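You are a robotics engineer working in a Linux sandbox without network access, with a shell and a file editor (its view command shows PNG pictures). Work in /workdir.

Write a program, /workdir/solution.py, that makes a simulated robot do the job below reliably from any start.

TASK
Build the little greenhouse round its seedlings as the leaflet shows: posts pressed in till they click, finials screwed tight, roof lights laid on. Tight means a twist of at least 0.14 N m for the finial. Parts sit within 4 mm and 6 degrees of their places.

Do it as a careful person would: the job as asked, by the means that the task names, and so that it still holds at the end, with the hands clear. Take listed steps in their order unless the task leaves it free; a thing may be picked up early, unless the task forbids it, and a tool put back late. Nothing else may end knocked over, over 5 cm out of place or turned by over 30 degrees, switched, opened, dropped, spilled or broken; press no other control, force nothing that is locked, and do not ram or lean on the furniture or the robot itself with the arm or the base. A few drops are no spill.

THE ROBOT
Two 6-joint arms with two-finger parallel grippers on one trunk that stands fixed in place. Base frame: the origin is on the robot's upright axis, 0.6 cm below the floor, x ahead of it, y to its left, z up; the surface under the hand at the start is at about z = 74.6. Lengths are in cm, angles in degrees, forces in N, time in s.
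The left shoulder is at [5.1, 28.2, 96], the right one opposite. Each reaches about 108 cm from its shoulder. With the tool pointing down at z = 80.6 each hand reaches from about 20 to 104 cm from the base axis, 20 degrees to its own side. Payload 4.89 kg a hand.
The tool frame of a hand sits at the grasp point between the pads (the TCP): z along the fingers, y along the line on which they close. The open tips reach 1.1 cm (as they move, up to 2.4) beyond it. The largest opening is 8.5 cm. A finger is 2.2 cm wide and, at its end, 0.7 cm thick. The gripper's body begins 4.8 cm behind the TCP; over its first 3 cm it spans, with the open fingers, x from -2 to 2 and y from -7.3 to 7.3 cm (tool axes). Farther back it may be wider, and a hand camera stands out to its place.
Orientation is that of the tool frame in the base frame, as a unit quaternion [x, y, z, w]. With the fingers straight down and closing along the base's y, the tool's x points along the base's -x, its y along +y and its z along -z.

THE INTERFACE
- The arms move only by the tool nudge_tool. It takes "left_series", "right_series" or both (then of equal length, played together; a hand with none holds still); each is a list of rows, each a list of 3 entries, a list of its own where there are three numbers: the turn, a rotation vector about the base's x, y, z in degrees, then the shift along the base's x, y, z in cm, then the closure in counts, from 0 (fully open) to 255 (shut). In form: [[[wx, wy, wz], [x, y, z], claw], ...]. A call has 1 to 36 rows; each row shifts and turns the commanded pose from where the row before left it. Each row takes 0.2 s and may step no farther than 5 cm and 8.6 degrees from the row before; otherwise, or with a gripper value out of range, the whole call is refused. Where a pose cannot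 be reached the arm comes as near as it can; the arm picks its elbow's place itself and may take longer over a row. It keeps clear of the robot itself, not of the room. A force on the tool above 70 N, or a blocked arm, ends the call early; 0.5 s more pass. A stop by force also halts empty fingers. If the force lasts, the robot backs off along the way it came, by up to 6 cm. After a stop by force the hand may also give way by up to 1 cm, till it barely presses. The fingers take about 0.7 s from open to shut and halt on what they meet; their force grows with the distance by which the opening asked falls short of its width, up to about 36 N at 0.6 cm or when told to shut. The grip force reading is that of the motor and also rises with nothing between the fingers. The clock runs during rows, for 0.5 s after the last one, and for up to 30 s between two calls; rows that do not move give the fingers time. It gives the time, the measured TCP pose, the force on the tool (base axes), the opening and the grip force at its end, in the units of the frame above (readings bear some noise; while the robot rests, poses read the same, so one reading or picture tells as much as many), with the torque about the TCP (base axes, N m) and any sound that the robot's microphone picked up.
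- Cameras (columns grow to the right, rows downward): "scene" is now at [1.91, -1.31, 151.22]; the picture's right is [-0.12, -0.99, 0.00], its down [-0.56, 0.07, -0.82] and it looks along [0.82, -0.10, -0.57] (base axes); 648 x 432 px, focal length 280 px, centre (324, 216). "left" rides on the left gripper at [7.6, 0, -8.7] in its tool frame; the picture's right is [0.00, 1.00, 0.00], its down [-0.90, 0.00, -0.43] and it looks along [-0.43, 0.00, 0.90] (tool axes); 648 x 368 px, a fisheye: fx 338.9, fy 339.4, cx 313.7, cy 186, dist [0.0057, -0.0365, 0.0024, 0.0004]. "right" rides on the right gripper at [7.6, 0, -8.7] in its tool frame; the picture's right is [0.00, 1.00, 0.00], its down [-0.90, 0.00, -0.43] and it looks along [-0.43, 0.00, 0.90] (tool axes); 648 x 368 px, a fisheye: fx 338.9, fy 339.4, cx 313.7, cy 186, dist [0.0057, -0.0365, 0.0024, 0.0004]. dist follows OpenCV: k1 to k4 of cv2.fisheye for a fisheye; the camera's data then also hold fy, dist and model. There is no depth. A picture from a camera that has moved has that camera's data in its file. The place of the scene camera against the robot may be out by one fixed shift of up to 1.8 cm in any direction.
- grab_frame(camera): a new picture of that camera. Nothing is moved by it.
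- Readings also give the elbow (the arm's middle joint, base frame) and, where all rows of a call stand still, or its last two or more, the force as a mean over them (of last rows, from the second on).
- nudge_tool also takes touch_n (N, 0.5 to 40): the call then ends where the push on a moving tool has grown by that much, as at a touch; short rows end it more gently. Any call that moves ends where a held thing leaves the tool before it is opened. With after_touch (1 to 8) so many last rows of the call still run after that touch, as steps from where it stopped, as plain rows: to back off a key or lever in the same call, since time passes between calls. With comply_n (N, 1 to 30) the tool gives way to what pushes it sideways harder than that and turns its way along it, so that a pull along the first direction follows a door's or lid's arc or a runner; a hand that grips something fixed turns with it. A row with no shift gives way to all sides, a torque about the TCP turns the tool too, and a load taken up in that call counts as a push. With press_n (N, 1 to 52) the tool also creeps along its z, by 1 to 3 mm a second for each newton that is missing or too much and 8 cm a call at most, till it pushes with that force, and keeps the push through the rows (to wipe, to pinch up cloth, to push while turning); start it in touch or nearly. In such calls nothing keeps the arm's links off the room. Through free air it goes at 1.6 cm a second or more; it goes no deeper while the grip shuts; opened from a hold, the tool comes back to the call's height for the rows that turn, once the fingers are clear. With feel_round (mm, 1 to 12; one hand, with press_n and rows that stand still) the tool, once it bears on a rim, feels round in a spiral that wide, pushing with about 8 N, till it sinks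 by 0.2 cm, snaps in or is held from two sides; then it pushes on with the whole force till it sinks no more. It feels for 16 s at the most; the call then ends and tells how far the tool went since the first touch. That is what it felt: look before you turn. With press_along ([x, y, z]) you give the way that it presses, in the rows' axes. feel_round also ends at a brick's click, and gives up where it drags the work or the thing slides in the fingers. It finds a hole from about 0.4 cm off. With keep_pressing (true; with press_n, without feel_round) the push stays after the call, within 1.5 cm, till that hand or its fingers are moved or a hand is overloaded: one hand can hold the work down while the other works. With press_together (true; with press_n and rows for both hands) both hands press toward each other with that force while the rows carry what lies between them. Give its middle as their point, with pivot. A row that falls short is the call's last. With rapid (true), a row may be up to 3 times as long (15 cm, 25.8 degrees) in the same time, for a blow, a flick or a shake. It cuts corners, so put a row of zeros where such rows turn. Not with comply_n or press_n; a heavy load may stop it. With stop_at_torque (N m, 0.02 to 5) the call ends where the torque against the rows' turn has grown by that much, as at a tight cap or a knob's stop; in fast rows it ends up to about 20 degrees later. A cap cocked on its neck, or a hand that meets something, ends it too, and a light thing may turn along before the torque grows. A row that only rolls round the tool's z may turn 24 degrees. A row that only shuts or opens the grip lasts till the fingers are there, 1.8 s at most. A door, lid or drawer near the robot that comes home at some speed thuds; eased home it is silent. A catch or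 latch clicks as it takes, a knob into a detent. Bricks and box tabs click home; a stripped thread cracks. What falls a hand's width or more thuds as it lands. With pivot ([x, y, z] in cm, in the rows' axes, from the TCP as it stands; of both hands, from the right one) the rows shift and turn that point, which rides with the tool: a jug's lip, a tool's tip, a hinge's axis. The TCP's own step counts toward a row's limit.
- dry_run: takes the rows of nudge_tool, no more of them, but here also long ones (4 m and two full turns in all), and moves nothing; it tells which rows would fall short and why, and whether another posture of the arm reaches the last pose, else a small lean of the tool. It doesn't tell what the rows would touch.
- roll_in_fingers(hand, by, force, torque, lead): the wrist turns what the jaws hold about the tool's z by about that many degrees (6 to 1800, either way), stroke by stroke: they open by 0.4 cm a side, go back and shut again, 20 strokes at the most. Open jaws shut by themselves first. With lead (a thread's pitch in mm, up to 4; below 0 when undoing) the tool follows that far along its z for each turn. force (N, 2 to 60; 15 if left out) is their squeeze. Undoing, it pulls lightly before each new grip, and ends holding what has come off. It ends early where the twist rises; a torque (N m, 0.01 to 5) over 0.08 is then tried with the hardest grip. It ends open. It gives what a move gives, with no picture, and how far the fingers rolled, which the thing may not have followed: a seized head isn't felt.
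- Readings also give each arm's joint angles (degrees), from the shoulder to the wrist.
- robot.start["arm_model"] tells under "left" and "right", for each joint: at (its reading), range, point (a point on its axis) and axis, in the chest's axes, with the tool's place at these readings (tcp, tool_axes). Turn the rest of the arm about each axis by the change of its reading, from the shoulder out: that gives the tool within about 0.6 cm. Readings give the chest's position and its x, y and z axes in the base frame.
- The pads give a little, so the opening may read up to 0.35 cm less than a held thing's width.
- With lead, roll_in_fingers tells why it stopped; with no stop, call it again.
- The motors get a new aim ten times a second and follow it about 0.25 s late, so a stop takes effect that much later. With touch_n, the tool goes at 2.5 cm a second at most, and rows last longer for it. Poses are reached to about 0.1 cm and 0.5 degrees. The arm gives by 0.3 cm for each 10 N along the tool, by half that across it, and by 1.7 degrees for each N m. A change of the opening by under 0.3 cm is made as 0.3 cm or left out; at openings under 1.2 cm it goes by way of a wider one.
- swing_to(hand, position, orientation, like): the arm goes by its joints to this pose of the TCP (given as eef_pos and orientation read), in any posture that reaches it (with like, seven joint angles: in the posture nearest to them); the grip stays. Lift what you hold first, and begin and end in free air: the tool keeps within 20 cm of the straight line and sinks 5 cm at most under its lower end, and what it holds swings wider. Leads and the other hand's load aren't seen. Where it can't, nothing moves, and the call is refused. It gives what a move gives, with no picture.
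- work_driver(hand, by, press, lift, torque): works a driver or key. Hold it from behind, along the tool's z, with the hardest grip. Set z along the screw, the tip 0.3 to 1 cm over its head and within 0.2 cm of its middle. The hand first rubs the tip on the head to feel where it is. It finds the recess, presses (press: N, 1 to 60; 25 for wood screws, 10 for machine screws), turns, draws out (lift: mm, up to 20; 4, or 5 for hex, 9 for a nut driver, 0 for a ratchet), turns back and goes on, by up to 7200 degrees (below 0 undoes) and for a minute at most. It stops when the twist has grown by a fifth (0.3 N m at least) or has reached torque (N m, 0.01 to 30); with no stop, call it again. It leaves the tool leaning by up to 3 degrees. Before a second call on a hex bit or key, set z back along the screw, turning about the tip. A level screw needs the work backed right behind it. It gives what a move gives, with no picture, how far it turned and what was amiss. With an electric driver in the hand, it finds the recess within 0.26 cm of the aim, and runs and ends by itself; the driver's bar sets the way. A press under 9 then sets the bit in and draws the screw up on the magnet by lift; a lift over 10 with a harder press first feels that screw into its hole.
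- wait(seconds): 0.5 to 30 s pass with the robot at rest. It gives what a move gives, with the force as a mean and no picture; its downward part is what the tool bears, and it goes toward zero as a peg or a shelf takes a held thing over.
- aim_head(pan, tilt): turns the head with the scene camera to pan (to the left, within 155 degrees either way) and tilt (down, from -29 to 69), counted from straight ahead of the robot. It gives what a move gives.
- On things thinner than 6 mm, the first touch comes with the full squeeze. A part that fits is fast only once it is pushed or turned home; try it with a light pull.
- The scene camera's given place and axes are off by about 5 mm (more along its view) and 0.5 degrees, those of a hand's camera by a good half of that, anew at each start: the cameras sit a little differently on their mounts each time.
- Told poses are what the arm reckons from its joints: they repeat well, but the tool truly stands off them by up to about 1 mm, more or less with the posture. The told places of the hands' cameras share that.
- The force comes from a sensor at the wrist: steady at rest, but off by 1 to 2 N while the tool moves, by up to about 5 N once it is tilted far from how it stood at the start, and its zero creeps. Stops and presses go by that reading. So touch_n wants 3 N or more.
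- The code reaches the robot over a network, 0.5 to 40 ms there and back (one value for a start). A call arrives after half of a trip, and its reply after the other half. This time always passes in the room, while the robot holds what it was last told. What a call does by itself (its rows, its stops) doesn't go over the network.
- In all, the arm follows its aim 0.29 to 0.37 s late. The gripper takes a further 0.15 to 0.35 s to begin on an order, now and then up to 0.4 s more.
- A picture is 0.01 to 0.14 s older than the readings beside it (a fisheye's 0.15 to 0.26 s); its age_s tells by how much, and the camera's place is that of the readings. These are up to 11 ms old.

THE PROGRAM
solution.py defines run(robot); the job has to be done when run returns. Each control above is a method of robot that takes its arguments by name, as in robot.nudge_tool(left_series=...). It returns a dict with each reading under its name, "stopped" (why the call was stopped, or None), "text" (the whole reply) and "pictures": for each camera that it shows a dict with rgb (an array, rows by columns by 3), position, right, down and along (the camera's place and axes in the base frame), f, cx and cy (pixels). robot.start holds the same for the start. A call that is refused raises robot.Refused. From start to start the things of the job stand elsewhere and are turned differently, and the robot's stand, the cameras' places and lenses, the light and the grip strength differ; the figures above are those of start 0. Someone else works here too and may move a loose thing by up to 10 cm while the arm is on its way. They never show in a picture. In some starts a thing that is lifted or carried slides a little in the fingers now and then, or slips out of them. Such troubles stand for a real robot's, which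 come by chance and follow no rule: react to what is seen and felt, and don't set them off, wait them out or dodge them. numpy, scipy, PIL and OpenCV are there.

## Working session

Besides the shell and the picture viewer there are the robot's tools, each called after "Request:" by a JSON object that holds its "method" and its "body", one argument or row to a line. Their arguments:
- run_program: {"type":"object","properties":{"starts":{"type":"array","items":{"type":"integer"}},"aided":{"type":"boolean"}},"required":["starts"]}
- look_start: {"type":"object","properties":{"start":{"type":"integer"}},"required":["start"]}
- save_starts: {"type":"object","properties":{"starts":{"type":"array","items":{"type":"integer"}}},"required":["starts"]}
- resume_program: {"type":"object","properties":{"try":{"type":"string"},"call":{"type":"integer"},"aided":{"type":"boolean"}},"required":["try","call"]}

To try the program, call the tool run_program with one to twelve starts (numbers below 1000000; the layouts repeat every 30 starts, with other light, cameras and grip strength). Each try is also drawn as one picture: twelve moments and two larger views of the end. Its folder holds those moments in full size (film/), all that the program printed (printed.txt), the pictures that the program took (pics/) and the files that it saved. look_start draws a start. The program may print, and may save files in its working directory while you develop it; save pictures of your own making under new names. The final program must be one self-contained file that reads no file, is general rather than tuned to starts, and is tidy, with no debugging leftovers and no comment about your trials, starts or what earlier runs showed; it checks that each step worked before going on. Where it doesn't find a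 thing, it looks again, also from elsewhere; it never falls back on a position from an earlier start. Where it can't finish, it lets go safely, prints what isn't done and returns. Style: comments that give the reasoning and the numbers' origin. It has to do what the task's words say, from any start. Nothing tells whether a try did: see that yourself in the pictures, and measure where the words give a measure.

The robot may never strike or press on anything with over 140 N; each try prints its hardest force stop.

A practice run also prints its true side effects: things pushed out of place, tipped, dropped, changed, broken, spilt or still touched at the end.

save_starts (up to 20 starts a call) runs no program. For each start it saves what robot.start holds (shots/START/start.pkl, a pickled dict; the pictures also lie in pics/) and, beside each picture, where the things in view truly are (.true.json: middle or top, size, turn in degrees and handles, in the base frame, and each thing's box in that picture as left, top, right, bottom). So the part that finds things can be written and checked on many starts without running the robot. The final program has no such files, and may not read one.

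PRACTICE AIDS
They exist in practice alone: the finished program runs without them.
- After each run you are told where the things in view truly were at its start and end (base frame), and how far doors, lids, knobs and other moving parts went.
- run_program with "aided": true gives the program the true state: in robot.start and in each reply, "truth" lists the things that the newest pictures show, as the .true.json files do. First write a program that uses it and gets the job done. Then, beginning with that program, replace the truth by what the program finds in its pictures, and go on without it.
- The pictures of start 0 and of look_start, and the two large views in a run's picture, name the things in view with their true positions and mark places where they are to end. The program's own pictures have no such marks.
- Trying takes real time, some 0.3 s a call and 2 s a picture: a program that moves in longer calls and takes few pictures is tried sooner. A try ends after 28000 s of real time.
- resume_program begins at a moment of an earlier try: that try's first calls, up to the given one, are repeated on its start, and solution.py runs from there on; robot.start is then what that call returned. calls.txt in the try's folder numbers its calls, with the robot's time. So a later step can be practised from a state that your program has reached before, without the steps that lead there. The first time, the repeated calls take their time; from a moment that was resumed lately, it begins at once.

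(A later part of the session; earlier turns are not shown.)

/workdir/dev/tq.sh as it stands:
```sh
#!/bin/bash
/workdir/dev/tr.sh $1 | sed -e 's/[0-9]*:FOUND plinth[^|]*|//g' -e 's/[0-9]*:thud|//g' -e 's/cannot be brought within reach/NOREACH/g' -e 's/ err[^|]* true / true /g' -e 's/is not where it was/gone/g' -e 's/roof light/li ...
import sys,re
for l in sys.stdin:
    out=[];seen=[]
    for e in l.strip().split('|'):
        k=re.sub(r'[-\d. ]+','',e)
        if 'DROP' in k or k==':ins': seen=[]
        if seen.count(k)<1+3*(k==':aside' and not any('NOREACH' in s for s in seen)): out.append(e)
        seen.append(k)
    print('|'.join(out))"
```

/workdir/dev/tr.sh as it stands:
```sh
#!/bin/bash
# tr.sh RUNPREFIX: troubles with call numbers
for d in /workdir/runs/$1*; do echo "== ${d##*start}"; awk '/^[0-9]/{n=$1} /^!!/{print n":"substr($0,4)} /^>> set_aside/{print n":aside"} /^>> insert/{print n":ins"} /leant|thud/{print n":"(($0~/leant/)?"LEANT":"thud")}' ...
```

```bash
cd /workdir && dev/tq.sh 022; grep -a '^ends' runs/022*/log.txt; python dev/sum.py 022 | grep -ao '^[0-9]* \|[0-9]*T\b' | tr '\n' ' '
```

```text
== 121
46:ins|66:ins|89:ins|110:ins|130:ins|151:ins|173:ins|200:DROP finial|216:FOUND finial [65.3 26.9 1.4 ] tilt 0|225:DROP finial|241:FOUND finial [80.0 -11.5 0.8] tilt 123|241:aside|255:aside|257:finial gone|269:aside|283:aside|306:ins|332:ins|349:END|
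== 125
31:ins|58:ins|80:ins|100:ins|121:ins|145:ins|170:ins|189:finial gone|201:FOUND finial [64.7 3.7 1.4 ] tilt 0|201:aside|212:DROP finial|228:FOUND finial [65.4 0.8 0.8] tilt 123|228:aside|244:aside|268:ins|284:aside|284:finial NOREACH|296:FOUND finial [77.2 -20.2 1.4 ] tilt 0|344:finial NOREACH; giving up|344:SKIPPED finial 0|344:END|
== 129
31:ins|56:ins|79:ins|100:ins|123:ins|147:ins|169:ins|185:aside|195:DROP finial|211:FOUND finial [75.6 -15.5 1.4 ] tilt 0|211:aside|235:ins|252:aside|252:finial NOREACH|264:FOUND finial [96.5 6.8 1.4 ] tilt 0|272:arm meets something on its way to finial|320:finial NOREACH; giving up|320:SKIPPED finial 0|320:END|
== 134
47:ins|69:ins|90:ins|113:ins|135:ins|159:ins|183:ins|210:DROP finial|226:FOUND finial [64.5 20.8 1.4 ] tilt 0|234:ins|262:DROP finial|278:FOUND finial [71.3 29.8 0.8] tilt 123|278:aside|292:aside|295:finial gone|316:ins|318:finial has slid in fingers|334:ins|336:finial has slid in fingers|345:finial has moved|353:ins|355:finial has slid in fingers; giving up|355:Not finished, since finial has slid in fingers. Still to be fitted: 1 x finial.|
== 136
30:ins|51:ins|73:ins|93:ins|114:ins|138:ins|162:ins|188:DROP finial|204:FOUND finial [58.9 26.7 0.8] tilt 123|204:aside|207:finial gone|219:aside|230:arm meets something on its way to finial|242:aside|265:aside|299:arm meets something on its way to finial; giving up|299:SKIPPED finial 1|341:DROP finial|357:FOUND finial [68.3 -6.2 1.4 ] tilt 0|365:ins|382:END|
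== 139
22:aside|63:ins|86:ins|106:ins|128:ins|149:ins|171:ins|193:ins|217:DROP finial|233:FOUND finial [83.6 41.0 0.8] tilt 123|233:aside|255:ins|280:DROP finial|296:FOUND finial [88.4 13.9 1.4 ] tilt 0|304:ins|319:END|
runs/022_start121/log.txt:ends 4.22551712598056 210
runs/022_start121/log.txt:ends 3.0469942579823686 315
runs/022_start121/log.txt:ends 3.013043921017183 170
runs/022_start125/log.txt:ends 4.199197006733559 145
runs/022_start125/log.txt:ends 3.2645377965480393 115
runs/022_start125/log.txt:ends 4.115767647120049 145
runs/022_start125/log.txt:ends 4.11379591493451 160
runs/022_start125/log.txt:ends 4.150106884062028 160
runs/022_start125/log.txt:ends 4.190512811487433 140
runs/022_start125/log.txt:ends 4.207934701042377 160
runs/022_start129/log.txt:ends 3.906447686031263 135
runs/022_start129/log.txt:ends 4.135710271212144 240
runs/022_start129/log.txt:ends 4.21445276327746 205
runs/022_start129/log.txt:ends 4.096299501541608 175
runs/022_start129/log.txt:ends 4.18898866948096 205
runs/022_start129/log.txt:ends 4.153898902084996 200
runs/022_start134/log.txt:ends 4.073649238448363 215
runs/022_start134/log.txt:ends 3.317971122692625 0
runs/022_start134/log.txt:ends 4.102602975446068 85
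runs/022_start136/log.txt:ends 3.3356864980115706 345
runs/022_start136/log.txt:ends 3.596509542475208 355
runs/022_start136/log.txt:ends 3.301691815264457 0
runs/022_start136/log.txt:ends 3.4019619864648467 345
runs/022_start136/log.txt:ends 3.402495319101228 330
runs/022_start136/log.txt:ends 4.039335945992929 145
runs/022_start136/log.txt:ends 4.199230402230348 80
runs/022_start139/log.txt:ends 2.8066812128047816 315
runs/022_start139/log.txt:ends 4.215219979223453 295
121  2136T 2152T T 125  2134T T 129  2135T T 134  2160T 136  2155T T 139  2164T 2167T T 
```

```bash
cd /workdir && wc -l src/*.py && ls runs | tail -30
```

```text
   15 src/00_head.py
   98 src/10_geometry.py
  142 src/20_shapes.py
  175 src/30_edges.py
   64 src/35_fallen.py
  189 src/40_search.py
  160 src/50_arm.py
  341 src/60_plan.py
  493 src/70_job.py
 1677 total
019_start13
019_start17
019_start2
019_start4
019_start7
019_start8
020_start120
020_start121
020_start122
020_start123
020_start124
020_start125
020_start126
020_start127
020_start128
020_start129
020_start130
020_start131
021_start121
021_start125
021_start134
021_start135
021_start136
021_start139
022_start121
022_start125
022_start129
022_start134
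022_start136
022_start139
```

```bash
cd /workdir && cat src/00_head.py src/10_geometry.py src/20_shapes.py
```

```text
"""Builds the little greenhouse round its seedlings.

Lengths are in cm, angles in degrees; poses are 4x4 matrices.
"""
import contextlib
import copy
import itertools

import cv2
import numpy as np
from numpy.linalg import inv, norm
from scipy import ndimage
from scipy.spatial import ConvexHull
from scipy.spatial.transform import Rotation


# ---------------------------------------------------------------- geometry

def pose(shift=(0, 0, 0), turn=(0, 0, 0)):
    """The pose with this origin and this rotation vector."""
    T = np.eye(4)
    T[:3, :3] = Rotation.from_rotvec(np.radians(turn)).as_matrix()
    T[:3, 3] = shift
    return T


def upright(x=0, y=0, z=0, yaw=0):
    return pose((x, y, z), (0, 0, yaw))


def apply(T, points):
    return np.asarray(points) @ T[:3, :3].T + T[:3, 3]


def turn_of(T):
    return np.degrees(Rotation.from_matrix(T[:3, :3]).as_rotvec())


def yaw_of(T):
    return np.degrees(np.arctan2(T[1, 0], T[0, 0]))


def unit(v):
    return v / (norm(v, axis=-1, keepdims=True) + 1e-12)


def dot(a, b):
    return (a * b).sum(-1)


def ramp(value, zero, one):
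    return np.clip((value - zero) / (one - zero), 0, 1)


def box(paint, *spans):
    """A span is a pair of limits or half a width."""
    return paint, list(itertools.product(*[s if np.ndim(s) else (-s, s) for s in spans]))


def lathe(paint, profile, x=0, y=0, sides=16):
    """An upright round solid from (radius, height) pairs."""
    angles = (np.arange(sides) + 0.5) * 2 * np.pi / sides
    grow = 2 / (1 + np.cos(np.pi / sides))      # the polygon straddles the circle
    return paint, [(x + grow * r * np.cos(a), y + grow * r * np.sin(a), z)
                   for r, z in profile for a in angles]


def slab(paint, outline, half):
    """An outline in x and z, drawn out along y."""
    return paint, [(x, y, z) for x, z in outline for y in (-half, half)]


class Shape:
    """A union of painted convex solids, with sample points along their edges."""

    def __init__(self, *solids, spacing=0.3):
        planes, edges, self.starts = [], [], []
        self.paints = np.array([PAINTS.index(paint) for paint, _ in solids])
        self.corners = np.vstack([points for _, points in solids]).astype(float)
        self.middle = (self.corners.min(0) + self.corners.max(0)) / 2
        self.radius = norm(self.corners - self.middle, axis=1).max()
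        for paint, (_, points) in zip(self.paints, solids):
            hull = ConvexHull(points)
            self.starts.append(len(planes))
            planes += list(np.unique(hull.equations.round(6), axis=0))
            for i, j in ((i, j) for i, near in enumerate(hull.neighbors) for j in near if i < j):
                one, other = hull.equations[[i, j], :3]
                if one @ other < 0.9999:
                    a, b = hull.points[np.intersect1d(hull.simplices[i], hull.simplices[j])]
                    count = round(np.interp(norm(b - a) / spacing, (1, 12, 72), (1, 12, 32)))
                    edges += [[*(a + (b - a) * (k + 1) / (count + 1)), *unit(b - a), *one, *other, paint]
                              for k in range(count)]
        self.planes = np.array(planes, np.float32)
        self.edges = np.array(edges)
        # A thinned-out set of edge points and corners, for keeping clear of other things.
        points = np.vstack([self.corners, self.edges[:, :3]])
        self.rim = points[np.unique(np.floor(points / 1.1), axis=0, return_index=True)[1]]

    def cast(self, origin, rays):
        """The distance to the first hit of each ray (inf for a miss), and the paint there."""
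        slope = rays.astype(np.float32) @ self.planes[:, :3].T + np.float32(1e-12)
        depth = -(self.planes @ [*origin, 1]).astype(np.float32) / slope
        enter = np.maximum.reduceat(np.where(slope < 0, depth, -np.inf), self.starts, axis=1)
        leave = np.minimum.reduceat(np.where(slope > 0, depth, np.inf), self.starts, axis=1)
        enter[(enter > leave) | (enter < 0)] = np.inf
        return enter.min(1), self.paints[enter.argmin(1)]

    def distance(self, points, down):
        """Roughly how far points lie outside; all that is below a solid counts as inside it."""
        heights = points.astype(np.float32) @ self.planes[:, :3].T + self.planes[:, 3]
        heights[:, self.planes[:, :3] @ down > 0.8] = -np.inf
        return np.maximum.reduceat(heights, self.starts, axis=1).min(1)


# ---------------------------------------------------------------- the kit
# All sizes and colours are measured from the hand cameras' pictures. A part's origin is the
# middle of the face it stands on, x its length, y its thickness.

# A colour is (log brightness, log red/green, log green/blue): shade changes only the first.
COLOURS = {
    'table': (4.73, 0.27, 0.35), 'wood': (5.0, 0.24, 0.34), 'red': (4.46, 0.37, 0.2), 'dark': (3.5, 0.3, 0.19),
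    'green': (4.4, -0.26, 0.23), 'white': (5.39, 0.03, 0.03), 'glass': (4.8, 0.06, 0.12), 'clay': (4.4, 0.51, 0.32),
    'soil': (3.87, 0.18, 0.15), 'brass': (5.0, 0.05, 0.65), 'steel': (5.0, 0.05, 0.08), 'black': (4.0, 0.05, 0.04),
    'hole': (3.3, -0.05, 0.1), 'skirting': (3.8, 0.4, 0.38), 'leaf': (4.6, -0.35, 0.7), 'paper': (5.0, 0.06, 0.1), 'other': (0, 0, 0)}
PAINTS = list(COLOURS)
BOTH = (-1, 1)
SOCKETS = [(9.8 * i, 6.3 * j) for i in BOTH for j in BOTH]
SEATS = [(0, 0)] + [(6 * i, 2.8 * j) for i in BOTH for j in BOTH]
DECK = 2.4                  # top of the plinth
EAVES = DECK + 10           # top of the posts
RIDGE = EAVES + 4.7         # top of the gables


def pane_shape(half):
    return Shape(box('glass', half - 0.005, 0.2, (0, 9.8)), box('white', half, 0.205, (9.79, 9.805)),
                 *[box('white', (i * (half - 0.01), i * half), 0.205, (0, 9.8)) for i in BOTH], spacing=0.15)


SHAPES = {
    'plinth': Shape(box('skirting', 11.8, 8.3, (0, 0.6)), box('skirting', 11.4, 7.9, (0, DECK - 0.005)),
                    box('red', 11.4, 7.9, (DECK - 0.005, DECK)),
                    *[box('dark', (x - 0.62, x + 0.62), (y - 0.62, y + 0.62), (DECK, DECK + 0.005))
                      for x, y in SOCKETS],
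                    *[lathe('dark', [(1.8, DECK), (1.8, DECK + 0.005)], x, y) for x, y in SEATS]),
    'pot': Shape(lathe('clay', [(1.5, 0), (2.0, 3.1)]), lathe('clay', [(2.12, 3.1), (2.12, 4)], sides=24),
                 lathe('soil', [(1.83, 4), (1.83, 4.005)], sides=24),
                 lathe('leaf', [(0.3, 4.6), (1.6, 5.3), (1.2, 6.1)], sides=8)),
    'post': Shape(box('green', 0.5, 0.5, (0, 10)), box('wood', 0.6, 0.6, (-1.2, 0)),
                  *[box('green', (0.27 * i, 0.9 * i), (0.27 * j, 0.9 * j), (0, 10)) for i in BOTH for j in BOTH],
                  lathe('wood', [(0.3, 10), (0.3, 10.8)], sides=10)),
    'long pane': pane_shape(9.25),
    'short pane': pane_shape(5.75),
    'gable': Shape(slab('green', [(i * x, z) for i in BOTH for x, z in ((7.5, 0), (7.5, 1.05), (1.2, 4.7))], 0.9),
                   *[slab('green', [(i * x, z) for x, z in
                                    ((7.4, 0), (7.5, 1.05), (7.85, 1.7), (8.6, 1.3), (8.6, 0))], 0.9) for i in BOTH],
                   lathe('steel', [(0.3, 4.7), (0.3, 6.6)], sides=10)),
    'beam': Shape(box('green', 11.2, 1.2, (0, 1)),
                  *[lathe('hole', [(0.38, 1), (0.38, 1.005)], 9.8 * i, sides=10) for i in BOTH]),
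    'finial': Shape(lathe('brass', [(0.85, 0), (0.85, 0.3)]), lathe('brass', [(1.08, 0.3), (1.08, 1.3)], sides=40),
                    lathe('hole', [(0.3, -0.005), (0.3, 0)]), lathe('brass', [(0.6, 1.3), (0.35, 1.65)], sides=8),
                    lathe('brass', [(0.35, 1.65), (0.52, 2.05), (0.07, 2.8)], sides=8)),
    'roof light': Shape(box('white', 10.7, 3.5, (0.6, 1.2)), box('white', 8.5, 2, (0, 0.6)),
                        *[box('glass', (0.82 * i, 8.12 * i), 2.6, (1.2, 1.205)) for i in BOTH],
                        lathe('wood', [(0.72, 1.2), (0.72, 2.8)], sides=12)),
    'post rack': Shape(box('table', 10, 2.2, (0, 1.7))),
    'pane rack': Shape(box('table', 6.5, 9, (0, 0.6)),
                       *[box('table', 6, (y - 1.1, y + 1.1), (0, 2.4)) for y in (-6.75, -2.25, 2.25, 6.75)]),
    # From the middle of its foot; only the lowest strip is looked for.
    'leaflet': Shape(slab('paper', [(0, 0), (1.6, 0), (1.6, 4)], 20.5),
                     slab('other', [(1.6, 0), (1.6, 4), (11, 30), (22, 0)], 21)),
    # Another kit lies on and beyond this mat, with brass parts of its own.
    'mat': Shape(box('green', 17.2, 13.6, (0, 0.3)), box('other', 15.5, 12, (0, 4))),
    # From the front right corner; a wall stands at that end.
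    'table': Shape(box('table', (0, 68), (0, 180), (-3, 0)), box('other', (-40, 90), (-20, -2), (-50, 150)),
                   box('other', (0, 68), (130, 180), (0, 6))),
}
RACKS = {'post rack': [('post', upright(x, 0, 1.7)) for x in (-7.5, -2.5, 2.5, 7.5)],
         'pane rack': [('short pane' if y < 0 else 'long pane', upright(0, y, 0.6)) for y in (-6.75, -2.25, 2.25, 6.75)]}
RACKED = ('post', 'long pane', 'short pane')


def tip_reach(width):
    """How far the finger tips stand beyond the TCP: they swing on links 5.7 cm long."""
    return np.sqrt(5.715 ** 2 - (width / 2 - 0.49) ** 2) - 3.255


def fingers_shape(width):
    """The pads exactly, for they show how the camera sits, and the links behind them roughly."""
    y, z, solids = width / 2, tip_reach(width), []
    for i in BOTH:
        solids += [box('black', 0.97, (i * (y - 0.02), i * (y + 0.79)), (z - 3.6, z - 0.07)),
                   box('other', 0.7, (i * (y + 0.7), i * (y + 1.5)), (z - 4, z - 0.6)),
                   ('other', [(x, i * b, c) for x in (-1.9, 1.9) for b, c in
                              ((y + 0.6, z - 3.7), (y + 3, z - 3.9), (6.5, -7), (0.6, -7))])]
    return Shape(*solids, spacing=0.2)


class Thing:
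    """Something in the room. With a parent (a rack, the plinth, a hand) it moves along with that."""

    def __init__(self, kind, T=None, parent=None, shape=None):
        self.kind, self.parent = kind, parent
        self.local = np.eye(4) if T is None else T
        self.shape = shape or SHAPES[kind]
        self.tried = []     # the arms and grasps that have been used on it

    @property
    def T(self):
        return self.parent.T @ self.local if self.parent else self.local

    @T.setter
    def T(self, T):
        self.local = inv(self.parent.T) @ T if self.parent else T

    @property
    def middle(self):
        return apply(self.T, self.shape.middle)

    @property
    def toppled(self):
        return self.T[2, 2] < 0.7

    def attach(self, parent):
        T = self.T
        self.parent = parent
        self.T = T


def cast(things, origin, rays):
    """The distance and paint of the first thing on each ray."""
    depth, paint = np.full(len(rays), np.inf), np.full(len(rays), PAINTS.index('other'))
    for thing in things:
        T, shape, toward = thing.T, thing.shape, thing.middle - origin
        near = np.flatnonzero(toward @ toward - (rays @ toward) ** 2 < shape.radius ** 2)
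        if len(near):
            hit, hit_paint = shape.cast(apply(inv(T), origin), rays[near] @ T[:3, :3])
            first = hit < depth[near]
            depth[near[first]], paint[near[first]] = hit[first], hit_paint[first]
    return depth, paint


def gaps(things, points, most=3.0):
    """How far each point is from the things, and from the space beneath them."""
    result = np.full(len(points), most)
    for thing in things:
        T, shape = thing.T, thing.shape
        near = np.flatnonzero(norm((points - thing.middle)[:, :2], axis=1) < shape.radius + most)
        if len(near):
            result[near] = np.minimum(result[near], shape.distance(apply(inv(T), points[near]), -T[2, :3]))
    return result


def family(thing, things):
    return [thing] + [t for t in things if t.parent is thing]
```

```bash
cd /workdir && cat src/30_edges.py src/35_fallen.py src/40_search.py
```

```text
# ---------------------------------------------------------------- measuring by outlines

TRUST = np.array([0.25, 1, 1], np.float32)      # hue counts for more than brightness
MIX = np.array([[1 / 3, 1, 0], [1 / 3, -1, 1], [1 / 3, 0, -1]], np.float32) * TRUST
BLACK = 12      # added to each channel, so that the grain of dark pixels has no hue
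SHADES = np.array(list(COLOURS.values())) * TRUST
# The glossy skirting serves only as a background; solids of later paints are too rough even for that.
VAGUE = PAINTS.index('skirting')


class View:
    """A picture from a hand's fisheye camera."""

    def __init__(self, picture, hand):
        self.hand, self.rgb = hand, np.ascontiguousarray(picture['rgb'])
        axes = np.column_stack([picture['right'], picture['down'], picture['along']])
        self.told = pose(picture['position'], turn_of(axes))
        self.focal = np.array([picture['f'], picture['fy']])
        self.centre = np.array([picture['cx'], picture['cy']])
        self.lens = [*picture['dist'][::-1], 1]
        self.fingers = Thing('fingers', hand.T, shape=fingers_shape(hand.width))
        self.image = np.log(cv2.GaussianBlur(self.rgb.astype(np.float32), (0, 0), 0.7) + BLACK) @ MIX
        # The table top serves as the grey card for exposure and colour cast.
        for _ in range(2):
            tint = (self.image[::4, ::4] - SHADES[0]).reshape(-1, 3)
            tint = tint[(abs(tint) < (0.25, 0.09, 0.09)).all(1)]
            if len(tint) > 500:
                self.image -= np.median(tint, axis=0)

    @property
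    def T(self):
        return self.told @ self.hand.mount

    def project(self, points):
        local = apply(inv(self.T), points)
        radius = np.hypot(local[..., 0], local[..., 1]) + 1e-9
        angle = np.minimum(np.arctan2(radius, local[..., 2]), 1.4)
        return local[..., :2] * (angle * np.polyval(self.lens, angle ** 2) / radius)[..., None] * self.focal + self.centre

    def rays(self, pixels):
        offsets = (pixels - self.centre) / self.focal
        radius = norm(offsets, axis=-1, keepdims=True)
        angle = radius / np.polyval(self.lens, (radius / np.polyval(self.lens, radius ** 2)) ** 2)
        return np.concatenate([unit(offsets) * np.sin(angle), np.cos(angle)], -1) @ self.T[:3, :3].T

    def light(self, points):
        """The log brightness at these points."""
        return ndimage.map_coordinates(self.image[..., 0], self.project(points).T[::-1], order=1, mode='nearest') / TRUST[0]

    def shows(self, pixels, border=4):
        """The lens leaves the picture's corners black beyond about 330 px from its centre."""
        size = np.array(self.rgb.shape[1::-1])
        return ((pixels > border) & (pixels < size - 1 - border)).all(-1) & (norm(pixels - self.centre, axis=-1) < 320)


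class Outline:
    """The visible outline of a thing in a view, and how the picture's colour changes across it."""

    STEP = 0.5      # px between the samples across an edge

    def __init__(self, view, thing, things, reach):
        self.view, self.thing, self.reach = view, thing, reach
        T, edges = thing.T, thing.shape.edges
        sight = edges[:, :3] - apply(inv(T), view.T[:3, 3])
        normals = edges[:, 6:12].reshape(-1, 2, 3)
        facing = -dot(unit(sight)[:, None], normals)
        low, high, sharp = facing.min(1), facing.max(1), dot(normals[:, 0], normals[:, 1]) < 0.7
        away = normals[np.arange(len(edges)), facing.argmin(1)]
        # An outer face seen at a glancing angle mirrors the table, so there the outline is the edge before it.
        outer = (away @ thing.shape.corners.T).max(1) < dot(away, edges[:, :3]) + 0.45
        glancing = outer & sharp & (low >= 0) & (low < 0.25) & (high > 0.5)
        keep = (glancing | (low < 0) & (high > 0.12 * sharp)) & view.shows(view.project(apply(T, edges[:, :3])))
        edges, sight, glancing = edges[keep], sight[keep], glancing[keep]
        out = unit(np.cross(sight, edges[:, 3:6]))
        out *= np.sign(dot(out, away[keep]))[:, None]
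        # One ray grazes the edge, to see if it is hidden; two pass 1.7 px to either side of it.
        rays = np.vstack([unit(unit(sight) + k * out) for k in (1e-4, -0.005, 0.005)]) @ T[:3, :3].T
        depth, paint = (a.reshape(3, -1) for a in cast([view.fingers, *things], view.T[:3, 3], rays))
        paint[2, glancing & (paint[2] == paint[1])] = 0
        step = SHADES[paint[1]] - SHADES[paint[2]]
        keep = ((depth[0] > norm(sight, axis=1) - np.where(paint[0] == 0, 0.6, 0.1)) & (paint[1] == edges[:, 12])
                & (norm(step, axis=1) > 0.12) & (paint[1] < VAGUE) & (paint[2] <= VAGUE))
        self.points, self.paints, step = edges[keep, :3], paint[1:, keep].T, step[keep]
        self.pixels = view.project(apply(T, self.points))
        along = unit(view.project(apply(T, self.points + 0.01 * edges[keep, 3:6])) - self.pixels)
        across = view.project(apply(T, self.points + 0.01 * out[keep])) - self.pixels
        self.across = unit(across - along * dot(across, along)[:, None])
        self.steps = np.arange(-reach, reach + 0.1, self.STEP)
        self.contrast = np.zeros((len(self.points), len(self.steps)))
        if len(self.points):
            wider = np.arange(-reach - 1, reach + 1.1, self.STEP)
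            line = self.pixels[:, None] + self.across[:, None] * wider[:, None]
            colour = sum(cv2.remap(view.image, (line + k * along[:, None]).astype(np.float32), None,
                                   cv2.INTER_LINEAR, borderMode=cv2.BORDER_REPLICATE) for k in (-1, 0, 1)) / 3
            inside = dot(colour, (step / dot(step, step)[:, None])[:, None])
            self.contrast = inside[:, :-4] - inside[:, 4:]      # share of the expected step, over 2 px
        # Every crest of the contrast is a place where the edge may be.
        before, at, after = self.contrast[:, :-2], self.contrast[:, 1:-1], self.contrast[:, 2:]
        crest = (at > before) & (at >= after)
        self.places = self.steps[1:-1] + crest * self.STEP / 2 * (before - after) / np.minimum(before - 2 * at + after, -1e-9)
        self.strength = crest * ramp(at, 0.08, 0.4)

    def offsets(self):
        """How far the modelled outline has moved outward since the picture was sampled, in px."""
        return dot(self.view.project(apply(self.thing.T, self.points)) - self.pixels, self.across)


def align(pairs, things, place, spread):
    """Fits the parameters of place(x), which are expected within `spread` of 0, so that the outlines of
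    the (view, thing) pairs fall on edges."""
    # A last parameter lets the outlines swell by about half a pixel, as blur makes bright things do.
    spread = np.array(spread, float)
    x, random = np.zeros(len(spread) + 1), np.random.default_rng(0)
    prior = np.eye(len(x))
    for reach, tolerances in ((20, (2.5, 1.5, 1)), (4, (1, 0.8, 0.8))):
        place(x[:-1] * spread)
        outlines = [Outline(view, thing, things, reach) for view, thing in pairs]
        places = np.vstack([o.places for o in outlines])
        strength = np.vstack([o.strength for o in outlines])
        if len(places) < 8:
            place(0 * spread)
            return Fit(0 * spread, spread, 0, outlines)
        slopes = np.full((len(places), len(x)), 0.5)
        for k in np.arange(len(spread)):
            place((x + 0.01 * prior[k])[:-1] * spread)
            slopes[:, k] = np.concatenate([o.offsets() for o in outlines]) / 0.01
        # The few points on a short edge may tell as much as the many on a long one.
        leverage = dot(slopes @ inv(slopes.T @ slopes + prior), slopes)
        leverage /= leverage.sum()
        rows, move, x[-1] = np.arange(len(places)), 0 * x, 0
        if reach > 4:
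            # Neighbouring edges are easily mistaken, so first draw many poses and keep the best.
            for scale, blur in ((1, 4), (0.4, 3), (0.15, 2)):
                bell = np.exp(-0.5 * (np.arange(-3 * blur, 3 * blur + 1) / blur) ** 2)
                support = np.exp(ndimage.grey_dilation(np.log(strength + 1e-6), structure=np.log(bell)[None]))
                draws = move + scale * np.vstack([0 * x, random.normal(size=(600, len(x)))])
                columns = np.rint((draws @ slopes.T + reach) / Outline.STEP - 1).astype(int)
                score = support[rows, np.clip(columns, 0, support.shape[1] - 1)] @ leverage
                move = draws[np.argmax(score - 0.004 * dot(draws, draws))]
        for tolerance in np.repeat(tolerances, 2):
            misses = places - (slopes @ move)[:, None]
            weights = strength * np.exp(-0.5 * (misses / tolerance) ** 2)
            best = weights.argmax(1)
            weight = weights[rows, best]
            information = slopes.T @ (slopes * weight[:, None]) + prior
            move = np.linalg.solve(information, slopes.T @ (weight * places[rows, best]) - x)
        x += move
    place(x[:-1] * spread)
    found = weight > 0.15
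    fit = Fit(x[:-1] * spread, np.sqrt(np.diag(inv(information)))[:-1] * spread, leverage @ found, outlines)
    fit.weakest = np.min((found @ slopes ** 2 + 5) / ((slopes ** 2).sum(0) + 5))
    return fit


class Fit:
    def __init__(self, change, doubt, share, outlines):
        self.change, self.doubt, self.share, self.outlines = change, doubt, share, outlines
        self.weakest = 0
        self.count = sum(len(o.points) for o in outlines)


def refit(thing, views, things, spread, about=None):
    """Corrects the pose of a thing, with all that rides on it. `spread` holds three shifts and three
    turns, in the axes of the pose `about` (by default the base's, at the thing's origin)."""
    start = thing.T
    about = pose(start[:3, 3]) if about is None else about
    rest = inv(about) @ start

    def place(x):
        thing.T = about @ pose(x[:3], x[3:]) @ rest

    riders = [t for t in family(thing, things) if t is thing or t.kind != 'pot']     # pots sit loosely
    return align([(view, t) for view in views for t in riders], things, place, spread)



# ---------------------------------------------------------------- finding a part that has fallen

def skin(shape, count=150):
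    """Points spread evenly over a shape, their normals and their paints."""
    random, hits = np.random.default_rng(0), []
    for eye in shape.middle + 100 * unit(random.normal(size=(100, 3))):
        rays = unit(shape.middle + shape.radius * random.uniform(-1, 1, (100, 3)) - eye)
        depth, paint = shape.cast(eye, rays)
        hits += [[*(eye + d * ray), p] for ray, d, p in zip(rays, depth, paint) if d < np.inf]
    points, paints = np.hsplit(random.permutation(hits)[:count], [3])
    return points, shape.planes[abs(points @ shape.planes[:, :3].T + shape.planes[:, 3]).argmin(1), :3], paints[:, 0].astype(int)


def surprise(view, things):
    """For every second pixel: how far off the known things are, and how much better than they each paint
    would explain its colour, from -1 to 1."""
    pixels = np.moveaxis(np.mgrid[:view.rgb.shape[0]:2, :view.rgb.shape[1]:2][::-1], 0, -1)
    depth, known = (a.reshape(pixels.shape[:2])
                    for a in cast([view.fingers, *things], view.T[:3, 3], view.rays(pixels.reshape(-1, 2))))
    misfits = 0.4
    for light in (1, 0.6, 0.35, 0.2):   # side faces are darker than tops
        shades = np.log(light * (np.exp(SHADES @ inv(MIX)) - BLACK) + BLACK) @ MIX
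        misfits = np.minimum(misfits, norm(view.image[::2, ::2, None] - shades.astype(np.float32), axis=-1) + 0.04 * (1 - light))
    gains = np.clip((np.take_along_axis(misfits, known[..., None], -1) - misfits) / 0.15, -1, 1)
    return depth, gains * (view.shows(pixels) & (known != PAINTS.index('other')))[..., None]


def tumbled_poses(scene, part, views, centre, span):
    """Poses in any attitude, within `span` of `centre`, in which a part would cover what nothing else explains."""
    points, normals, paints = skin(part.shape)
    points, corners = points - part.shape.middle, part.shape.corners - part.shape.middle
    surprises = [surprise(view, scene.others(part)) for view in views]
    random = np.random.default_rng(0)

    def score(middles, turns, lenience):
        R = turns.as_matrix()
        middles[:, 2] = np.maximum(middles[:, 2], scene.level - (R[:, 2] @ corners.T).min(1))
        where, facing = middles[:, None] + points @ R.transpose(0, 2, 1), normals @ R.transpose(0, 2, 1)
        total = 0
        for view, (depth, gains) in zip(views, surprises):
            column, row = np.clip(np.rint(view.project(where) / 2), 0, np.array(depth.shape[::-1]) - 1).astype(int).T
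            sight = view.T[:3, 3] - where
            area = np.maximum(dot(facing, unit(sight)), 0) * (norm(sight, axis=-1) < depth[row.T, column.T])
            total += (area * np.maximum(gains[row.T, column.T, paints], lenience - 1)).mean(1)
        return 4 * total / len(views)       # on average a quarter of a surface faces the eye

    # Many blind throws first; the best of them then climb to the pose that suits them best.
    count = int(10 * span[0] * span[1]) + 2000
    middles = np.column_stack([centre[:2] + span * random.uniform(-1, 1, (count, 2)),
                               scene.level + random.exponential(2, count)])
    quaternions = random.normal(size=(count, 4))
    quaternions[::3, :2] = 0        # it may well have landed upright
    turns = Rotation.from_quat(quaternions)
    best = np.argsort(-score(middles, turns, 1))[:40]
    for reach in np.geomspace(1, 0.04, 40):
        picks = np.repeat(best, 16)
        jolts = reach * random.normal(size=(len(picks), 6)) * (np.arange(len(picks)) % 16 / 15)[:, None]
        middles, turns = middles[picks] + 1.5 * jolts[:, :3], Rotation.from_rotvec(2 / part.shape.radius * jolts[:, 3:]) * turns[picks]
        scores = score(middles, turns, reach ** 2)
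        best = 16 * np.arange(len(best)) + scores.reshape(-1, 16).argmax(1)
    return [(scores[i], pose(middles[i], turns[i].as_rotvec(degrees=True)) @ pose(-part.shape.middle))
            for i in sorted(best, key=lambda i: -scores[i])]

# ---------------------------------------------------------------- finding things by their colour

CELL = 0.4
TELLING_PAINT = {'leaflet': 'paper', 'plinth': 'red', 'pot': 'leaf', 'finial': 'brass',
                 'mat': 'green', 'post rack': 'green', 'post': 'green', 'gable': 'green', 'beam': 'green',
                 'pane rack': 'white', 'long pane': 'white', 'short pane': 'white', 'roof light': 'white'}


def likeness(view, paint):
    """For each pixel: how much it looks like the paint, and whether the fingers leave it free."""
    light, red, yellow = np.moveaxis(view.image / TRUST, -1, 0)
    pale = ramp(abs(red), 0.17, 0.11) * ramp(yellow, 0.22, 0.14)
    like = {'table': ramp(red, 0.1, 0.16) * ramp(yellow - red, -0.07, -0.02) * ramp(yellow - red, 0.26, 0.2),
            'red': ramp(red - yellow, 0.02, 0.08) * ramp(red, 0.15, 0.22) * ramp(light, 3.8, 4.1),
            'green': ramp(red, 0.05, -0.1) * ramp(yellow, 0.5, 0.4) * ramp(yellow, 0, 0.06),
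            'leaf': ramp(red, 0, -0.15) * ramp(yellow, 0.36, 0.46),
            'brass': ramp(yellow - red, 0.18, 0.3) * ramp(red, -0.05, 0.03),
            'white': pale * ramp(light, 4.85, 5.15),
            'paper': pale * ramp(light, 4.2, 4.5)}[paint]
    free = np.ones(like.shape, np.float32)
    points = view.fingers.shape.edges[:, :3]
    for side in BOTH:
        pixels = view.project(apply(view.fingers.T, points[side * points[:, 1] > 0]))
        cv2.fillConvexPoly(free, cv2.convexHull(pixels.astype(np.int32)), 0)
    return np.dstack([like * free, free]).astype(np.float32)


def layers(views, paint, xs, ys, heights):
    """For each height, a map of how much the views agree that this paint is there."""
    likes, result = [likeness(view, paint) for view in views], {}
    for z in heights:
        points = np.stack(np.meshgrid(xs, ys, z, indexing='ij'), -1)[:, :, 0]
        total = np.zeros((len(xs), len(ys), 2))
        for view, like in zip(views, likes):
            pixels = view.project(points)
            weight = view.shows(pixels) * (40 / norm(points - view.T[:3, 3], axis=-1)) ** 4
            total += cv2.remap(like, pixels.astype(np.float32), None, cv2.INTER_LINEAR) * weight[..., None]
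        result[z] = (total[..., 0] / (total[..., 1] + 1e-3)).astype(np.float32)
    return result


def pattern(things):
    """The paint of things that stand at the origin, and points just inside and just outside it."""
    paint = TELLING_PAINT[things[0].kind]
    size = max(norm(apply(t.T, t.shape.corners)[:, :2], axis=1).max() for t in things) + 2
    axis = np.arange(-size, size, CELL)
    eye = np.array([0, 0, 2000.0])
    rays = unit(np.stack(np.meshgrid(axis, axis, 0, indexing='ij'), -1).reshape(-1, 3) - eye)
    depth, seen = (a.reshape(len(axis), -1) for a in cast(things, eye, rays))
    inside = seen == PAINTS.index(paint)
    distance, nearest = ndimage.distance_transform_edt(~inside, CELL, return_indices=True)
    points = eye + rays.reshape(len(axis), -1, 3) * depth[tuple(nearest)][..., None]
    unknown = np.isfinite(depth) & (seen == PAINTS.index('other'))
    random = np.random.default_rng(0)
    return paint, [random.permutation(points[mask])[:120] for mask in (
        inside & (ndimage.distance_transform_edt(inside | unknown, CELL) < 1.3),
        (distance > 0.7) & (distance < 1.3) & ~unknown)]


def candidates(views, paint, sets, centre, span, yaws):
    """Where within `span` of `centre` a pattern shows, the best first: (score from 0 to 1, pose)."""
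    points = np.vstack(sets)
    weights = np.concatenate([np.full(len(s), sign / len(s), np.float32) for s, sign in zip(sets, (1, -1))])
    heights = centre[2] + np.round(points[:, 2] * 2) / 2
    cells = [np.rint(apply(upright(yaw=yaw), points)[:, :2] / CELL).astype(int) for yaw in yaws]
    low, high = np.min(cells, (0, 1)), np.max(cells, (0, 1))
    half = np.ceil(np.array(span) / CELL).astype(int)
    xs, ys = (centre[k] + CELL * np.arange(low[k] - half[k], high[k] + half[k] + 1) for k in (0, 1))
    maps = layers(views, paint, xs, ys, set(heights))
    scores = np.zeros((len(yaws), *(2 * half + 1)), np.float32)
    for score, offsets in zip(scores, cells):
        for (i, j), z, weight in zip(offsets - low, heights, weights):
            score += weight * maps[z][i:i + score.shape[0], j:j + score.shape[1]]
    best = scores.max(0)
    peaks = np.argwhere((best == ndimage.maximum_filter(best, 7)) & (best > 0.12))
    return [(best[i, j], upright(*(centre[:2] + CELL * ([i, j] - half)), centre[2], yaws[scores[:, i, j].argmax()]))
            for i, j in sorted(peaks, key=lambda p: -best[tuple(p)])[:30]]


class Scene:
    """What is known to be on the table."""

    def __init__(self):
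        self.table = Thing('table')
        self.things = [self.table]

    @property
    def level(self):
        return self.table.T[2, 3]

    def all(self, kind):
        return [t for t in self.things if t.kind == kind]

    def others(self, *things):
        return [t for t in self.things if t not in things and t.parent not in things]

    def on_table(self, points, margin=0):
        return (apply(inv(self.table.T), points)[..., :2] > margin).all(-1) & (
            apply(inv(self.table.T), points)[..., 0] < 66 - margin)

    def find_table(self, views, level):
        """By its front edge and its right end."""
        sets = [np.array([(d, y, 0) for y in range(2, 112, 2)] + [(x, d, 0) for x in range(2, 50)]) for d in (0.6, -0.6)]
        found = candidates(views, 'table', sets, np.array([60, -70, level]), (22, 35), np.arange(-15, 15, 0.5))
        if not found or found[0][0] < 0.4:
            return False
        self.table.T = found[0][1]
        return True

    def find_bystanders(self, views):
        for kind, middle in (('leaflet', (46, 64, 0)), ('mat', (24, 128, 0))):
            found = candidates(views, *pattern([Thing(kind)]), apply(self.table.T, middle), (15, 30),
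                               yaw_of(self.table.T) + np.arange(-20, 21, 2))
            self.things += [Thing(kind, T) for score, T in found[:1] if score > 0.4]

    def calibrate(self, views):
        """Fits how the cameras sit on their mounts, the table's height and all places together."""
        hands = list(dict.fromkeys(view.hand for view in views))
        loose = [t for t in self.things if not t.parent and t is not self.table]
        table, starts = self.table.T, [t.T for t in loose]
        mounts = [hand.mount for hand in hands]

        def place(x):
            self.table.T = upright(z=x[0]) @ table
            threes = iter(x[1:].reshape(-1, 3))
            for hand, mount in zip(hands, mounts):
                hand.mount = mount @ pose(next(threes), next(threes))
            for thing, start, (dx, dy, yaw) in zip(loose, starts, threes):
                thing.T = start @ upright(dx, dy, x[0], yaw)

        crisp = [t for t in self.things if t.kind not in ('table', 'leaflet', 'mat', 'pot', 'finial')]
        pairs = [(view, t) for view in views for t in [view.fingers, *crisp]]
        return align(pairs, self.things, place, [0.4] + [0.25] * 6 * len(hands) + [0.3, 0.3, 1] * len(loose))

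    def follow(self, thing, views, spread, about=None, sags=()):
        """Measures a thing again, and says whether it is still about there. Unless it matches as if it had
        hardly moved, it is also tried lower by the `sags`, and with a wider spread."""
        before, best = thing.T, (0.45, None)
        for sag, scale, penalty in ((0, 1, 0), *[(sag, 1, 0.08) for sag in sags], (0, 4, 0.1)):
            thing.T = upright(z=-sag) @ before
            fit = refit(thing, views, self.things, scale * np.array(spread), about)
            best = max(best, (fit.share - penalty, thing.T), key=lambda b: b[0])
            if best[0] > 0.78:
                break
        thing.T = before if best[1] is None else best[1]
        return best[1] is not None

    def area(self, thing, within):
        """The middle and half sides of the patch of table round a thing; without a limit, of all of it."""
        if within:
            return np.array([*thing.middle[:2], self.level]), np.array([within, within])
        return apply(self.table.T, (33, 64, 0)), np.array([42, 68])

    def seek(self, thing, views, within=None, height=0):
        """Looks for a thing that stands upright on the table, and says whether it is found."""
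        centre, span = self.area(thing, within)
        centre[2] -= thing.shape.corners[:, 2].min()
        group, others, before, found = family(thing, self.things), self.others(thing), thing.T, []
        yaws = [0] if thing.kind in ('pot', 'finial') else np.arange(0, 360 if thing.kind == 'pane rack' else 180, 3)
        thing.T = np.eye(4)
        for score, T in candidates(views, *pattern(group), centre, span, yaws):
            thing.T = T
            foot = apply(T, 0.7 * thing.shape.edges[:, :3] + 0.3 * thing.shape.middle)
            foot[:, 2] = self.level + 0.2
            if len(found) < 5 and self.on_table(T[:3, 3]) and np.mean(gaps(others, foot) < 0) < 0.25:
                fit = refit(thing, views, self.things, (0.3, 0.3, height, 0, 0, 1.5))
                found.append((score * fit.share * (fit.share > 0.45), thing.T))
                log('seek', thing.kind, score, fit.share)
        quality, thing.T = max([(0.15, before)] + found, key=lambda f: f[0])
        return quality > 0.15

    def seek_fallen(self, part, views, within=None):
        """Looks for a part however it lies, and says whether it is found."""
        before, found = part.T, []
        for score, part.T in tumbled_poses(self, part, views, *self.area(part, within))[:12]:
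            fit = refit(part, views, self.things, [0.3] * 3 + [25 / part.shape.radius] * 3, pose(part.middle))
            found.append((score * fit.share * (fit.share > 0.45), part.T))
            log('fallen', part.kind, score, fit.share, part.middle, part.T[:3, 2])
        quality, part.T = max([(0.1, before)] + found, key=lambda f: f[0])
        return quality > 0.1

    def add(self, kind, views, height=0):
        thing = Thing(kind)
        self.things += [thing] + [Thing(part, T, thing) for part, T in RACKS.get(kind, [])]
        if self.seek(thing, views, height=height):
            return thing
        self.things = self.others(thing)
```

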